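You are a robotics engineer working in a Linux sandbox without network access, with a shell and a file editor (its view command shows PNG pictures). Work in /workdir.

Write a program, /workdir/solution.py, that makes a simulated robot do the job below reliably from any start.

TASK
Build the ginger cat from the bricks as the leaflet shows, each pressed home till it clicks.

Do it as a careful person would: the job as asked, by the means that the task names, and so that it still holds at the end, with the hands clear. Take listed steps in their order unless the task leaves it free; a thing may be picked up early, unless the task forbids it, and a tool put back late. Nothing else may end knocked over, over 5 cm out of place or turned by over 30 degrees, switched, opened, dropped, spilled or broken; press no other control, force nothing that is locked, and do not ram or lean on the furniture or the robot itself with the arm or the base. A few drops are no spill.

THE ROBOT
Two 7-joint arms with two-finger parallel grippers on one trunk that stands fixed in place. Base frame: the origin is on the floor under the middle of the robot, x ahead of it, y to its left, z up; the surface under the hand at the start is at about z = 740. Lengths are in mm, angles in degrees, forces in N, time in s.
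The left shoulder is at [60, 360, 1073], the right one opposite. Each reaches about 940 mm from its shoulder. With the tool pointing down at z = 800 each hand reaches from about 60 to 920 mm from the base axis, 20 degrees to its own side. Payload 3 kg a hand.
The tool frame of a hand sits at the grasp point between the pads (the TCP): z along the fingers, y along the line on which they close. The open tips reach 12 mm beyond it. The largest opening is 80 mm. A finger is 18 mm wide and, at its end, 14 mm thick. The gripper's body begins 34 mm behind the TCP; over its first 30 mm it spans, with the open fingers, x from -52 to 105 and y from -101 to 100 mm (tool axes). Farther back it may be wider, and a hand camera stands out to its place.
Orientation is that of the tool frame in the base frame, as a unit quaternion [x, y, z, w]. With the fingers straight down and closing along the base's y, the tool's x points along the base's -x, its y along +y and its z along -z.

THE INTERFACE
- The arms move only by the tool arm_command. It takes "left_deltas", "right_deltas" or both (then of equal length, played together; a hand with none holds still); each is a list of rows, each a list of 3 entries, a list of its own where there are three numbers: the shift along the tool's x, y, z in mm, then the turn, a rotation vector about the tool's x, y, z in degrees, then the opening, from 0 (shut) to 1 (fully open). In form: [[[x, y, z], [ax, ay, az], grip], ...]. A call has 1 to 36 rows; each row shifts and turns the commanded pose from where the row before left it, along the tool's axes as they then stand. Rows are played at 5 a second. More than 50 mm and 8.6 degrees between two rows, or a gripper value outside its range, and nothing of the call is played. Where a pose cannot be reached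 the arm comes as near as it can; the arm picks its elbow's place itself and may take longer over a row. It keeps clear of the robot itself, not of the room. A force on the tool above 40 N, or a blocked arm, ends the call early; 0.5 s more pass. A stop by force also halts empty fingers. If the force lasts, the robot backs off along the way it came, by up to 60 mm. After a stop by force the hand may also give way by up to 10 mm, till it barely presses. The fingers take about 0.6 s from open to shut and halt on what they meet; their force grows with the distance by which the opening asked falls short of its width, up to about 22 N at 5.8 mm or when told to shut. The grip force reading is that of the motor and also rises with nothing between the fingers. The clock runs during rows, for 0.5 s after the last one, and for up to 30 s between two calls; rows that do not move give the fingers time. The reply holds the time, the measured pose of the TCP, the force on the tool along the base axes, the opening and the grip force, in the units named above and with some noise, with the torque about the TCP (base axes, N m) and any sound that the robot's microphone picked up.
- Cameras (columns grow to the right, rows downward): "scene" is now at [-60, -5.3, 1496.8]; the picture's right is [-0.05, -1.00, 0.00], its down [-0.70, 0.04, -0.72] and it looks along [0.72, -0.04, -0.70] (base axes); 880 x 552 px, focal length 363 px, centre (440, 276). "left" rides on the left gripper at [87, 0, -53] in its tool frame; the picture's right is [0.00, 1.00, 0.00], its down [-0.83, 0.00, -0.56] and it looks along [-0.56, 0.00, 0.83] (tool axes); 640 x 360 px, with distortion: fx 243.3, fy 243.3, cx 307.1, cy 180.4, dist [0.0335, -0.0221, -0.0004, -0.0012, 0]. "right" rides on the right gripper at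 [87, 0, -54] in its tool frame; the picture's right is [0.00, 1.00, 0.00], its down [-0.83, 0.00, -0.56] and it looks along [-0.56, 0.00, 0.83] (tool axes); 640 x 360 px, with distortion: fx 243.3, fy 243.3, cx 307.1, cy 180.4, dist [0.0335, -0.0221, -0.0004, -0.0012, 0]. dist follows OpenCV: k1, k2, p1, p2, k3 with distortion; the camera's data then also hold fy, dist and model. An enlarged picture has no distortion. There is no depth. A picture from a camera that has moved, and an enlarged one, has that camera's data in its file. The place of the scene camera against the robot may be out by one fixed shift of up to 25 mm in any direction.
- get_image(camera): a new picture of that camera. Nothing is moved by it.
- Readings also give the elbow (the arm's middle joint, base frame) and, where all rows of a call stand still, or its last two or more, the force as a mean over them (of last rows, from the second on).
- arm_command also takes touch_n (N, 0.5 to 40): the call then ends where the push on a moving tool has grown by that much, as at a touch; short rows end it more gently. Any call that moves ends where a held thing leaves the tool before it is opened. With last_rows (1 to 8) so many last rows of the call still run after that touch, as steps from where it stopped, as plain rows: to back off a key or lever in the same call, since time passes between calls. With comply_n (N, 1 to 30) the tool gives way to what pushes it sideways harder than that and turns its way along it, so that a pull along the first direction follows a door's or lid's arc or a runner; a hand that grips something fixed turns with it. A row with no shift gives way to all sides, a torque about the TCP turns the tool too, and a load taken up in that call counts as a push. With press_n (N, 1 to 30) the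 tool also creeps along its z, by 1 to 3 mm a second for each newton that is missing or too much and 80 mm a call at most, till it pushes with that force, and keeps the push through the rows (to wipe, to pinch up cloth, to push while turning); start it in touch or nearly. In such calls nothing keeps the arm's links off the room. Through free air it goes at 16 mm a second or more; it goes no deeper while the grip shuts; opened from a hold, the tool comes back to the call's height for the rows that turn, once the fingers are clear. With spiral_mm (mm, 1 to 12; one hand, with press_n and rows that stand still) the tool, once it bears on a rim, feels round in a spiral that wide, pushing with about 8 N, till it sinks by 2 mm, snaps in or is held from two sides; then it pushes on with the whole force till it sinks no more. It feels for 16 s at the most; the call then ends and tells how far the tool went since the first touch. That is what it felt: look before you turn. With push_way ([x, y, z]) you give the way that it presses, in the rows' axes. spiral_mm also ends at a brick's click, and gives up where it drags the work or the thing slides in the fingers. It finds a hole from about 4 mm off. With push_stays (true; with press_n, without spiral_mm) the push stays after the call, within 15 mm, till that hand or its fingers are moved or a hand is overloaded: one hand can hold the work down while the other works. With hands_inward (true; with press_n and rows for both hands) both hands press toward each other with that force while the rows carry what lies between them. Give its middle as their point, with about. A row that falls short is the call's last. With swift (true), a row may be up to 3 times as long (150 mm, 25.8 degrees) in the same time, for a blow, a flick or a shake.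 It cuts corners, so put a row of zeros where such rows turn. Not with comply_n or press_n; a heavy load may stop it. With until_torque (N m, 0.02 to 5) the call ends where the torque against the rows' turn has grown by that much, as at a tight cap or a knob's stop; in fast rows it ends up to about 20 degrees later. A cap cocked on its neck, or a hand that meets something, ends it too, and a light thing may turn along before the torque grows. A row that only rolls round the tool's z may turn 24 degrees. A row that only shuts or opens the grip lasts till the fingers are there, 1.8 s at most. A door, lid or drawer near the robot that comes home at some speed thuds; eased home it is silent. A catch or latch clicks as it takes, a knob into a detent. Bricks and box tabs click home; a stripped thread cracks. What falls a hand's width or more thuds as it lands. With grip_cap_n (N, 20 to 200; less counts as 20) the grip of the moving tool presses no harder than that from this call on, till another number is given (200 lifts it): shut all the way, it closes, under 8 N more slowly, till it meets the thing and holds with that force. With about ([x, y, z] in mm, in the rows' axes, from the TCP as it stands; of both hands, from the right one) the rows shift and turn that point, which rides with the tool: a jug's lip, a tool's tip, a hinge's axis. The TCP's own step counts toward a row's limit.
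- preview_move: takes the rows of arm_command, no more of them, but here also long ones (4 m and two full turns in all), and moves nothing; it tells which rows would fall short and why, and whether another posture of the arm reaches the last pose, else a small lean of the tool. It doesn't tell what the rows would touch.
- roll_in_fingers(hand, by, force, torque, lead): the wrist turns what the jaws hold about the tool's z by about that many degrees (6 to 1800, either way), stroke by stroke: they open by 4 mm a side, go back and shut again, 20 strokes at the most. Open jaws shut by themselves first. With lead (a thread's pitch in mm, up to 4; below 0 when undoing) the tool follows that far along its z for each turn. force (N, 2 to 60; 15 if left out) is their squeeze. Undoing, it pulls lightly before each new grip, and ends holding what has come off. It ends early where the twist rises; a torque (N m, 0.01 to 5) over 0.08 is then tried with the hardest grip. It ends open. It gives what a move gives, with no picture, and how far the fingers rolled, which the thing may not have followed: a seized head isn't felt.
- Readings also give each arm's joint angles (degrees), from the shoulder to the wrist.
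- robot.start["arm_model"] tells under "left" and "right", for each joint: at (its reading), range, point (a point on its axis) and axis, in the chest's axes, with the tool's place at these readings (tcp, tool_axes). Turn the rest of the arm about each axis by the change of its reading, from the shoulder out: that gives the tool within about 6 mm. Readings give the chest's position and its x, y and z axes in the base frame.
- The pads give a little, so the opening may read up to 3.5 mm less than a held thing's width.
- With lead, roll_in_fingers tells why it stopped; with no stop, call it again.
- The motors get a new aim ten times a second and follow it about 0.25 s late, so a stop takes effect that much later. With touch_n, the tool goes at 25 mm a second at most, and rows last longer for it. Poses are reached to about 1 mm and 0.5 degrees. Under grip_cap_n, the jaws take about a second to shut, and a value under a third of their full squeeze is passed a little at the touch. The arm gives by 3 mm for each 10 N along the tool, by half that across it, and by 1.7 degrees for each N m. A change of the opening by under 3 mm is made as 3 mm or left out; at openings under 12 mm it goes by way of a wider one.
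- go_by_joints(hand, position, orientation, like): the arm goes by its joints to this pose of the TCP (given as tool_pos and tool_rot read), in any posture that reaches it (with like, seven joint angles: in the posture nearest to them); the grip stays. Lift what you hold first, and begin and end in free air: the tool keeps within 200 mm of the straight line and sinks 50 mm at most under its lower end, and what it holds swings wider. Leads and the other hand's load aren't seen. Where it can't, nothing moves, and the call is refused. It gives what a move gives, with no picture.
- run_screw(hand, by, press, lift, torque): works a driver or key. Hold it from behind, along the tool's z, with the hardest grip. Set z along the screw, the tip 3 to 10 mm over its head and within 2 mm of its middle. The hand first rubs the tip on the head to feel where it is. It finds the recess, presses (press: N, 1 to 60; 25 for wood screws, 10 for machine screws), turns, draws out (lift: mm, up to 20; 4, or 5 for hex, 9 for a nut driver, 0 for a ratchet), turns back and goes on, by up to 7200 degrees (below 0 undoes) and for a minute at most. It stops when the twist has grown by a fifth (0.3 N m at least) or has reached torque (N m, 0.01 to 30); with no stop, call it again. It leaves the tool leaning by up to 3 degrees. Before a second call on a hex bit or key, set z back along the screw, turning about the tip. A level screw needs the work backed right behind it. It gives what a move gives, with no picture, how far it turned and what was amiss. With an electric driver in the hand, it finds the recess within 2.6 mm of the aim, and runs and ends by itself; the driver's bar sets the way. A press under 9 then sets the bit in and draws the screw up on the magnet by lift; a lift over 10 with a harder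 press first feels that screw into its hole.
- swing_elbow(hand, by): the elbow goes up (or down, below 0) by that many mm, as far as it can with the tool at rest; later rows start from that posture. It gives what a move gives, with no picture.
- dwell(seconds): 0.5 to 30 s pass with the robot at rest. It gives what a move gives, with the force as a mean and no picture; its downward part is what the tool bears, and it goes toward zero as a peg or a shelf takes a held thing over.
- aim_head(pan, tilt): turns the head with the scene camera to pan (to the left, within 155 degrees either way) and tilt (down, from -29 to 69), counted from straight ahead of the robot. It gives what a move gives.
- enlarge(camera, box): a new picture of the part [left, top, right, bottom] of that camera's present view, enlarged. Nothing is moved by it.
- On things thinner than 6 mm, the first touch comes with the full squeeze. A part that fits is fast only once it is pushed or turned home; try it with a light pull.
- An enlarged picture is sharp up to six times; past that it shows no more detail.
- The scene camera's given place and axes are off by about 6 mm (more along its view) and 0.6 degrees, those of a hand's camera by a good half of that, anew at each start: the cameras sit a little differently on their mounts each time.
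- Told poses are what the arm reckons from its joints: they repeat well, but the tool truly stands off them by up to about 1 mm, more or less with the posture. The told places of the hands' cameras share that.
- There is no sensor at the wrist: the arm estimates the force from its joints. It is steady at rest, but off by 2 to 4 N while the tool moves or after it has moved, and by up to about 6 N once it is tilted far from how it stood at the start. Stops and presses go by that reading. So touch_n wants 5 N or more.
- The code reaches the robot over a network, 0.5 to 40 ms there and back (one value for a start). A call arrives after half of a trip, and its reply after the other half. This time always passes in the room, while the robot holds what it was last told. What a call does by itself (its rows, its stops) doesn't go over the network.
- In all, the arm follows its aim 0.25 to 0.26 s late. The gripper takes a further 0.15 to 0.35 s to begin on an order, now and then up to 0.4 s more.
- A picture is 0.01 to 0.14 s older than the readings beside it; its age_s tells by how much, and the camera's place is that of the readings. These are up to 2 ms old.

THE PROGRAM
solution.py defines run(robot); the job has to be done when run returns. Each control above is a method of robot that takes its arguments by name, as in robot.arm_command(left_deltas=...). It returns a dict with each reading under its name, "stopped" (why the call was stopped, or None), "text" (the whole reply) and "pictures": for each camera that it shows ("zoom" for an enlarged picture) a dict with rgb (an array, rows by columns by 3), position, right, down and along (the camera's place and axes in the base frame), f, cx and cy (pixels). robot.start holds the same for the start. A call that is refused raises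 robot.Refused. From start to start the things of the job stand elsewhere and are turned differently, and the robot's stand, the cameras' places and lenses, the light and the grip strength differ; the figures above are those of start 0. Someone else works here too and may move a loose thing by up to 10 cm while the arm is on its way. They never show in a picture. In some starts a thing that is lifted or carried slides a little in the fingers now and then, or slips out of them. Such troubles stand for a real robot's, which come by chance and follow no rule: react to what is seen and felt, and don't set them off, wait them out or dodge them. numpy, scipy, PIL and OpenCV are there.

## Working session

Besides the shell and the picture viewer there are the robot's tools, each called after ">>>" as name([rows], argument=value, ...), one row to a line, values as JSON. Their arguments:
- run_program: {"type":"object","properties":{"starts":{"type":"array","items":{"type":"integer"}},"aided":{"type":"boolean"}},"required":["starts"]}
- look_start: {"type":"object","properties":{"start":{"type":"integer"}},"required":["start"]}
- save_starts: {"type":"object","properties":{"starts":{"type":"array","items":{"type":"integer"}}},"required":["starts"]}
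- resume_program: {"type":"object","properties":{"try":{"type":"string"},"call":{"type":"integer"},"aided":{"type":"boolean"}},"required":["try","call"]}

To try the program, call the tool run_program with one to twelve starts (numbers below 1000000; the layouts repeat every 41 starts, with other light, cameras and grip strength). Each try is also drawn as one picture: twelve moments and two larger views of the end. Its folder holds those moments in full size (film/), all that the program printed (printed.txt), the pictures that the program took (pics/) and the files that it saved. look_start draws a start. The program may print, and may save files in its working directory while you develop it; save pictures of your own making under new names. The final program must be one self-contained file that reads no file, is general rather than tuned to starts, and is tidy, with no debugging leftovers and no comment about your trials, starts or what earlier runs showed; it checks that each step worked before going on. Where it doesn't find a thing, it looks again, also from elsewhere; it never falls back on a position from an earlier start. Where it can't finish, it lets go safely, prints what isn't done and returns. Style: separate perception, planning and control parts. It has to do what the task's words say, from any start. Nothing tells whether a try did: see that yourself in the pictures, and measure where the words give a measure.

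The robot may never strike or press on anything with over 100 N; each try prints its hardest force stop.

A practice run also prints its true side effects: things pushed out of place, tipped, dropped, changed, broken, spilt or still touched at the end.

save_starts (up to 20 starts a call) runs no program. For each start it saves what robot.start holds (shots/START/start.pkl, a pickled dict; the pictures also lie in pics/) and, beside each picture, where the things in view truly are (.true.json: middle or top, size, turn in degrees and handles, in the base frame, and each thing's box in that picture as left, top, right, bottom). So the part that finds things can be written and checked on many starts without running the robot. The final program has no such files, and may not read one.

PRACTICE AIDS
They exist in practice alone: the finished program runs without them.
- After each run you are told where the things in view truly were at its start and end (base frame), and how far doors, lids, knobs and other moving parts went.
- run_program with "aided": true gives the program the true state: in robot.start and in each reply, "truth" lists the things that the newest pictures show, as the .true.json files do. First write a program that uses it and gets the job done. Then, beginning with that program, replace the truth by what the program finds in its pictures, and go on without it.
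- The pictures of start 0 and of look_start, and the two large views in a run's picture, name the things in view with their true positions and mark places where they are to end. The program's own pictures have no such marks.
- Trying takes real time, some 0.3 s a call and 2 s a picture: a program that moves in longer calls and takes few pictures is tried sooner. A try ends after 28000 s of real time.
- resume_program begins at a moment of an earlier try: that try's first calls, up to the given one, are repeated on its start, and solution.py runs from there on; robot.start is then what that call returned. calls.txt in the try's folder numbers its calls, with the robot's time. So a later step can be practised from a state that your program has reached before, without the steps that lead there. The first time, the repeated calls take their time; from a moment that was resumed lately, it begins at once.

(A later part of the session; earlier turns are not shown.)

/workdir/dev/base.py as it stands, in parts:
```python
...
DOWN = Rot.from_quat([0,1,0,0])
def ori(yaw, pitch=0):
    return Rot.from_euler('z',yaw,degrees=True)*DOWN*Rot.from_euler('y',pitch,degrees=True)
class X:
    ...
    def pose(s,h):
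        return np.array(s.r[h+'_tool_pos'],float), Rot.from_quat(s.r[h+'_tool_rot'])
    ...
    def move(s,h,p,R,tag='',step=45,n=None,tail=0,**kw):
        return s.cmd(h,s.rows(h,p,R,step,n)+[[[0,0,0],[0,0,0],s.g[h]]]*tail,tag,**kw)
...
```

```bash
cd /workdir; grep -v -E "^(left|chest|head)" runs/005_start0/printed.txt | cut -c1-260
```

```text
hover t 2.9 [624.6, -205.1, 830.6] [93.08  0.   -0.  ] F [-0.8, -0.1, 0.0] T [0.17, -0.3, -0.03] o 42.0 0.1 {}
down t 4.7 [625.3, -206.8, 758.1] [92.92  0.   -0.  ] F [1.0, -0.6, 0.2] T [0.13, -0.1, -0.06] o 42.0 0.1 {}
grip t 6.2 [625.3, -206.8, 758.2] [92.92  0.   -0.  ] F [0.9, -0.6, 0.3] T [0.12, -0.11, -0.06] o 0.0 17.5 {}
up t 7.1 [625.6, -205.7, 840.5] [92.75  0.   -0.  ] F [0.3, 0.4, -1.0] T [-0.09, -0.02, 0.03] o 0.0 17.3 {}
over t 8.6 [766.6, -80.6, 789.7] [87.16  0.25 -0.08] F [-1.0, -0.3, -0.1] T [0.04, -0.13, 0.11] o 0.0 16.9 {}
near t 9.5 [768.1, -81.3, 771.0] [87.25 -0.16 -0.  ] F [-0.2, -0.8, 0.5] T [0.13, 0.05, 0.0] o 0.0 17.8 {}
OFFSET 3 0 0  actual 3.2294268444335437 0.5950800788121393
press t 12.1 [769.5, -80.6, 763.1] [87.25 -0.24  0.08] F [-2.4, -0.8, 18.5] T [-0.14, 0.34, 0.14] o 0.0 17.0 {}
[('green base plate', [768.0, -110.0, 745.0], -93.0, 0)]
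over t 12.9 [765.7, -80.6, 777.8] [86.76  0.16  0.  ] F [1.2, -0.1, 0.2] T [0.06, 0.02, 0.12] o 0.0 17.0 {}
near t 13.9 [767.6, -79.8, 771.5] [87.08 -0.16 -0.  ] F [0.5, -0.4, 1.2] T [0.12, -0.13, 0.05] o 0.0 17.2 {}
OFFSET 2 0 0  actual 1.7576505204231552 0.01726137707043666
press t 16.4 [769.6, -79.0, 762.9] [87.08 -0.41  0.07] F [-3.8, -1.3, 19.8] T [0.07, 0.05, 0.06] o 0.0 17.7 {}
[('green base plate', [770.0, -109.0, 745.0], -93.0, 0)]
over t 17.1 [766.3, -80.5, 776.9] [87.08  0.49  0.01] F [0.0, 0.8, -0.1] T [0.0, 0.02, 0.13] o 0.0 17.3 {}
near t 18.0 [767.5, -79.7, 771.6] [87.08 -0.16 -0.  ] F [0.0, -1.9, 0.8] T [0.21, -0.01, 0.08] o 0.0 17.0 {}
OFFSET 1.5 0 0  actual 1.6630211625720008 -0.08783517202933745
press t 20.6 [769.4, -79.1, 762.9] [87.08 -0.41  0.23] F [-3.6, -0.5, 19.4] T [-0.01, 0.11, 0.14] o 0.0 17.3 {}
[('green base plate', [772.0, -108.0, 745.0], -93.0, 0)]
over t 21.3 [765.3, -79.4, 777.9] [87.08  0.17 -0.32] F [1.9, 0.5, -0.9] T [0.04, 0.22, 0.19] o 0.0 17.4 {}
near t 22.2 [767.3, -78.7, 772.0] [86.51 -0.    0.16] F [-0.2, -0.1, 0.4] T [0.07, 0.0, 0.19] o 0.0 17.3 {}
OFFSET 1 0 0  actual 0.6748588190660172 -0.33989703522324155
press t 24.7 [769.6, -78.2, 763.1] [86.51 -0.33  0.31] F [-4.5, -1.0, 20.0] T [-0.11, 0.23, 0.1] o 0.0 17.3 {}
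[('green base plate', [774.0, -108.0, 745.0], -93.0, 0)]
over t 25.5 [765.7, -79.1, 776.9] [87.    0.25 -0.24] F [0.5, 0.5, -0.6] T [-0.08, 0.06, 0.13] o 0.0 16.9 {}
near t 26.4 [768.1, -78.3, 771.9] [87.    0.17 -0.16] F [-0.6, 0.9, 0.1] T [-0.02, -0.1, 0.08] o 0.0 17.4 {}
OFFSET 0 0 0  actual 0.23353824016982472 0.43807221008330777
press t 28.9 [770.1, -77.1, 763.1] [87.   -0.08 -0.08] F [-5.4, -3.1, 20.3] T [0.2, 0.07, -0.12] o 0.0 17.6 {}
[('green base plate', [775.0, -107.0, 745.0], -93.0, 0)]
grip t 30.9 [770.3, -77.1, 763.1] [87.  0. -0.] F [0.6, 0.2, 2.8] T [0.26, -0.07, -0.08] o 43.4 0.1 {}
up t 31.9 [765.5, -79.2, 827.7] [87.   -0.08 -0.08] F [0.7, -0.5, 0.9] T [0.16, 0.07, 0.15] o 43.8 0.1 {}
hover t 34.0 [712.3, -401.3, 830.8] [87.25  0.08  0.08] F [0.6, 0.5, 0.8] T [0.02, 0.07, -0.02] o 43.8 0.0 {}
down t 35.7 [712.6, -402.2, 758.4] [87.08  0.25 -0.07] F [0.9, -1.6, 0.0] T [0.13, 0.13, 0.13] o 43.8 0.1 {}
grip t 37.0 [712.6, -402.3, 758.4] [87.08  0.25 -0.07] F [0.9, -1.5, -0.1] T [0.11, 0.14, 0.13] o 31.1 22.1 {}
up t 37.9 [711.3, -401.0, 838.9] [87.08 -0.08 -0.08] F [0.8, 0.4, -0.2] T [0.02, -0.03, -0.01] o 31.1 21.6 {}
over t 39.6 [768.9, -143.3, 791.9] [87.   -0.32 -0.17] F [0.3, 0.0, 0.5] T [0.01, -0.02, 0.08] o 31.1 21.8 {}
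near t 40.8 [766.8, -141.4, 770.9] [87.    0.39  0.42] F [0.7, 0.4, 0.8] T [0.07, -0.06, 0.03] o 31.1 21.9 {}
OFFSET 0 3 0  actual -0.684901373700729 2.4422526538320506
press t 43.3 [768.6, -140.7, 768.7] [87.    0.07  0.25] F [-2.7, -0.4, 19.2] T [-0.09, 0.07, -0.01] o 31.1 21.8 {}
[('green base plate', [776.0, -107.0, 745.0], -93.0, 0), ('white two-by-two brick', [768.0, -141.0, 762.0], -93.0, 0)]
over t 44.2 [764.8, -143.1, 778.3] [87.    0.32  0.33] F [0.7, 1.0, 0.7] T [-0.05, -0.03, -0.04] o 31.1 22.7 {}
near t 45.1 [766.4, -142.0, 771.2] [86.92 -0.16 -0.17] F [-0.4, 0.0, 0.9] T [0.14, -0.2, 0.05] o 31.1 21.8 {}
OFFSET 0 2 0  actual -0.06478927035081483 2.0742024136760095
press t 47.6 [767.6, -141.3, 768.7] [87.   -0.49 -0.01] F [-4.3, -0.9, 20.5] T [0.05, -0.03, 0.1] o 31.1 21.9 {}
[('green base plate', [777.0, -106.0, 745.0], -93.0, 0), ('white two-by-two brick', [768.0, -141.0, 762.0], -93.0, 0)]
over t 48.4 [764.1, -142.8, 778.5] [87.    0.33 -0.15] F [0.5, 0.2, -1.1] T [0.09, -0.23, 0.02] o 31.1 22.2 {}
near t 49.3 [766.0, -141.8, 770.9] [87.   -0.16 -0.17] F [0.8, -0.2, 0.4] T [0.07, -0.16, -0.01] o 31.1 21.6 {}
OFFSET 0 1.5 0  actual -0.2435807948045401 1.6642834085256148
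press t 51.8 [768.1, -141.4, 768.3] [87.   -0.4  -0.09] F [-2.4, -0.4, 19.9] T [0.0, 0.05, 0.02] o 31.1 22.0 {}
[('green base plate', [778.0, -106.0, 745.0], -93.0, 0), ('white two-by-two brick', [768.0, -141.0, 762.0], -93.0, 0)]
over t 52.5 [763.1, -142.3, 778.2] [87.    0.16  0.  ] F [1.0, 0.6, -0.2] T [0.08, -0.04, 0.14] o 31.1 21.9 {}
near t 53.4 [765.2, -142.3, 770.9] [87.    0.16  0.  ] F [-0.2, 0.0, 0.1] T [0.09, 0.0, 0.11] o 31.1 22.4 {}
OFFSET 0 1 0  actual 0.29760273756709665 0.891547758843473
press t 56.0 [768.0, -141.7, 768.4] [87.   -0.25  0.07] F [-5.9, -2.6, 21.8] T [0.08, 0.07, 0.08] o 31.1 22.2 {}
[('green base plate', [780.0, -105.0, 745.0], -93.0, 0), ('white two-by-two brick', [768.0, -141.0, 762.0], -93.0, 0)]
over t 56.7 [761.7, -142.9, 777.5] [87.    0.41 -0.23] F [1.1, -0.1, -0.8] T [-0.01, 0.09, 0.0] o 31.1 21.9 {}
near t 57.6 [764.4, -141.4, 771.0] [87.   -0.    0.16] F [0.4, 0.7, 1.1] T [0.03, 0.11, 0.08] o 31.1 21.9 {}
OFFSET 0 0 0  actual -0.559295078717664 0.0455417704210961
press t 60.1 [766.4, -140.9, 768.3] [87.   -0.25  0.24] F [-4.6, -2.1, 20.5] T [0.07, 0.15, -0.03] o 31.1 22.2 {}
[('green base plate', [782.0, -104.0, 745.0], -93.0, 0), ('white two-by-two brick', [766.0, -141.0, 762.0], -93.0, 0)]
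grip t 62.0 [766.4, -140.8, 768.3] [87.   -0.    0.16] F [0.0, -1.0, 1.1] T [0.2, 0.03, -0.05] o 44.1 0.1 {}
up t 62.9 [762.5, -143.0, 828.4] [87.   -0.08  0.08] F [-0.7, 0.4, -0.1] T [0.0, -0.22, 0.02] o 44.1 0.0 {}
hover t 64.7 [661.7, -316.3, 830.5] [99.82  0.09  0.07] F [1.2, 0.6, 1.2] T [0.09, 0.36, 0.17] o 40.9 0.0 {}
down t 66.5 [663.5, -316.8, 758.7] [99.82  0.   -0.  ] F [-0.1, 0.1, 1.1] T [0.01, -0.04, 0.17] o 40.9 0.1 {}
grip t 68.0 [663.6, -316.6, 758.7] [99.82  0.05 -0.41] F [-0.8, 1.1, 0.6] T [-0.1, -0.12, 0.17] o 31.1 21.8 {}
up t 68.9 [662.5, -318.0, 839.4] [100.3    0.09   0.07] F [-0.2, 0.0, -0.7] T [-0.04, 0.1, 0.08] o 31.1 21.9 {}
over t 70.8 [767.9, -77.3, 810.0] [95.11 -0.16  0.01] F [0.5, -0.6, 1.3] T [0.22, 0.02, -0.06] o 31.1 22.3 {}
near t 71.7 [767.9, -78.6, 790.3] [94.94  0.25  0.07] F [-0.1, 0.2, -0.3] T [0.0, 0.31, 0.03] o 31.1 21.7 {}
OFFSET 0 0 8  actual 0.5435942918447836 0.25404709000523074
press t 74.2 [770.0, -77.5, 769.1] [94.94  0.   -0.  ] F [-4.1, -1.4, 20.1] T [-0.01, 0.4, 0.0] o 31.1 22.8 {}
[('green base plate', [784.0, -104.0, 745.0], -93.0, 0), ('white two-by-two brick', [768.0, -140.0, 762.0], -93.0, 0), ('white two-by-two brick', [769.0, -77.0, 762.0], 95.0, 0)]
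over t 75.0 [765.7, -78.6, 797.1] [92.75  0.16 -0.  ] F [0.8, 0.8, 0.4] T [-0.06, 0.1, -0.02] o 31.1 21.8 {}
near t 75.9 [767.5, -78.7, 790.2] [93.32 -0.32  0.01] F [-0.1, -0.4, 2.0] T [0.14, 0.08, 0.09] o 31.1 22.8 {}
OFFSET 0 0 6  actual 0.6643916278174267 -0.1401711282722813
press t 78.4 [769.1, -77.4, 769.2] [93.32 -0.32  0.01] F [-4.7, -1.0, 19.3] T [-0.09, 0.4, -0.07] o 31.1 21.9 {}
[('green base plate', [784.0, -104.0, 745.0], -93.0, 0), ('white two-by-two brick', [769.0, -140.0, 762.0], -93.0, 0), ('white two-by-two brick', [769.0, -77.0, 762.0], 93.0, 0)]
over t 79.1 [766.0, -79.5, 795.8] [90.97  0.49 -0.  ] F [0.5, 0.4, -0.8] T [0.05, 0.1, 0.08] o 31.1 22.0 {}
near t 80.0 [768.1, -77.8, 791.8] [90.97 -0.16  0.  ] F [0.4, 0.6, -0.6] T [-0.09, 0.11, 0.19] o 31.1 21.9 {}
OFFSET 0 0 4  actual -0.26577652720746414 0.41190423196183584
press t 82.6 [770.1, -77.0, 769.1] [90.89 -0.32  0.  ] F [-3.8, -1.2, 19.8] T [-0.03, 0.43, 0.05] o 31.1 21.2 {}
[('green base plate', [786.0, -103.0, 745.0], -93.0, 0), ('white two-by-two brick', [770.0, -139.0, 762.0], -93.0, 0), ('white two-by-two brick', [770.0, -76.0, 762.0], 91.0, 0)]
over t 83.5 [766.0, -79.1, 797.6] [89.11 -0.16 -0.  ] F [-0.4, -0.7, 1.1] T [0.03, -0.3, -0.03] o 31.1 22.1 {}
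near t 84.4 [767.6, -77.4, 789.8] [89.03  0.32  0.  ] F [-0.2, 0.3, 2.0] T [-0.25, -0.13, -0.07] o 31.1 21.7 {}
OFFSET 0 0 2  actual -0.6390603629878129 -0.10834491791262811
press t 86.9 [769.6, -76.1, 769.0] [89.11 -0.08  0.08] F [-5.1, -4.1, 20.7] T [0.07, -0.18, 0.08] o 31.1 21.8 {}
[('green base plate', [788.0, -102.0, 745.0], -93.0, 0), ('white two-by-two brick', [772.0, -139.0, 762.0], -93.0, 0), ('white two-by-two brick', [769.0, -76.0, 762.0], 89.0, 0)]
over t 87.8 [766.0, -80.1, 797.5] [86.76  0.08  0.08] F [0.5, -0.3, 0.8] T [-0.03, 0.12, -0.01] o 31.1 22.2 {}
near t 88.7 [767.4, -77.2, 790.1] [86.76  0.16  0.  ] F [0.0, -0.6, 0.2] T [0.14, 0.19, 0.12] o 31.1 22.2 {}
OFFSET 0 0 0  actual -0.8283190786901358 -0.3185380161121773
press t 91.2 [769.1, -76.7, 768.8] [86.76 -0.08  0.08] F [-6.0, -1.7, 19.9] T [0.11, 0.09, 0.21] o 31.1 22.0 {}
[('green base plate', [789.0, -102.0, 745.0], -93.0, 0), ('white two-by-two brick', [773.0, -138.0, 762.0], -93.0, 0), ('white two-by-two brick', [769.0, -76.0, 762.0], 87.0, 0)]
grip t 93.2 [769.1, -76.7, 768.8] [86.76 -0.08  0.08] F [0.1, 0.2, 0.5] T [0.08, 0.07, 0.23] o 44.1 0.0 {}
up t 94.2 [766.0, -79.6, 827.6] [87.32  0.32  0.17] F [-0.2, 0.1, 0.3] T [0.18, -0.13, 0.01] o 44.1 0.1 {}
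```

```bash
cd /workdir; cat >> dev/base.py <<'EOF'

def proj(P,X):
    d=np.atleast_2d(X)-P['position']; z=d@P['along']
    return np.stack([d@P['right']/z,d@P['down']/z],-1)*P['f']+[P['cx'],P['cy']]
def cam_now(x,h):
    s=x.robot.start; P=s['pictures'][h]
    p0=np.array(s[h+'_tool_pos']); R0=Rot.from_quat(s[h+'_tool_rot']); p,R=x.pose(h); D=R*R0.inv()
    Q=dict(P); Q['position']=p+D.apply(P['position']-p0)
    for k in('right','down','along'): Q[k]=D.apply(np.array(P[k]))
    return Q
def box_round(P,pts,W=640,H=360,pad=6):
    uv=proj(P,pts); lo=uv.min(0)-pad; hi=uv.max(0)+pad
    w=min(max(hi[0]-lo[0],(hi[1]-lo[1])*W/H,W/6),W); hh=w*H/W
    l=np.clip((lo[0]+hi[0]-w)/2,0,W-w); t=np.clip((lo[1]+hi[1]-hh)/2,0,H-hh)
    return [int(round(v)) for v in (l,t,l+w,t+hh)]
EOF
cat > solution.py <<'EOF'
import sys, pickle, time; sys.path.insert(0,'/workdir/dev')
from base import *
def run(robot):
    x=X(robot); h='right'; data=[]
    T=robot.start['truth']; plate=T[0]; c=np.array(plate['centre'])
    a=np.radians(plate['yaw']); u=np.array([np.cos(a),np.sin(a),0]); v=np.array([-u[1],u[0],0])
    corners=[c+i*80*u+j*48*v for i in(-1,1) for j in(-1,1)]
    def shot(tag,cam,box):
        r=robot.enlarge(camera=cam,box=box); data.append(dict(tag=tag,cam=cam,box=box,pic=r['pictures']['zoom'],read={k:v for k,v in x.r.items() if k not in('pictures','truth')},truth=r['truth']))
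    x.move('right',[480,-520,1000],DOWN); x.move('left',[480,520,1000],DOWN)
    P=robot.start['pictures']['scene']
    for y in (-330,-60,210):
        shot('scene','scene',box_round(P,[[xx,y+d,740] for xx in(560,930) for d in(-170,170)],880,552,0))
    shot('leaf','scene',box_round(P,[[xx,-90+d,z] for xx,z in((880,740),(1050,950)) for d in(-260,260)],880,552,0))
    for y in (-380,-150):
        x.move(h,[680,y,960],DOWN,tail=1)
        shot('survey',h,[110,0,510,225])
    for yaw,pitch,off in ((0,0,(-50,0,110)),(0,25,(-50,0,110)),(-50,0,(-50,0,110)),(90,0,(-40,-20,110)),(90,25,(-40,-20,110)),(90,-20,(-40,20,110)),(150,0,(-50,-20,110))):
        x.move(h,c+off,ori(yaw,pitch),tail=1)
        shot('calib',h,box_round(cam_now(x,h),corners))
    x.move('right',[520,-520,1000],ori(60))
    h='left'
    for y in (300,100):
        x.move(h,[680,y,960],DOWN,tail=1)
        shot('survey',h,[110,0,510,225])
    for yaw,pitch,off in ((-45,0,(-110,110,130)),(-100,0,(-110,110,130)),(0,0,(-110,110,130))):
        x.move(h,c+off,ori(yaw,pitch),tail=1)
        shot('calib',h,box_round(cam_now(x,h),corners))
    pickle.dump(dict(start={k:v for k,v in robot.start.items()},data=data),open('data.pkl','wb'))
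EOF
```

```text
(no output)
```

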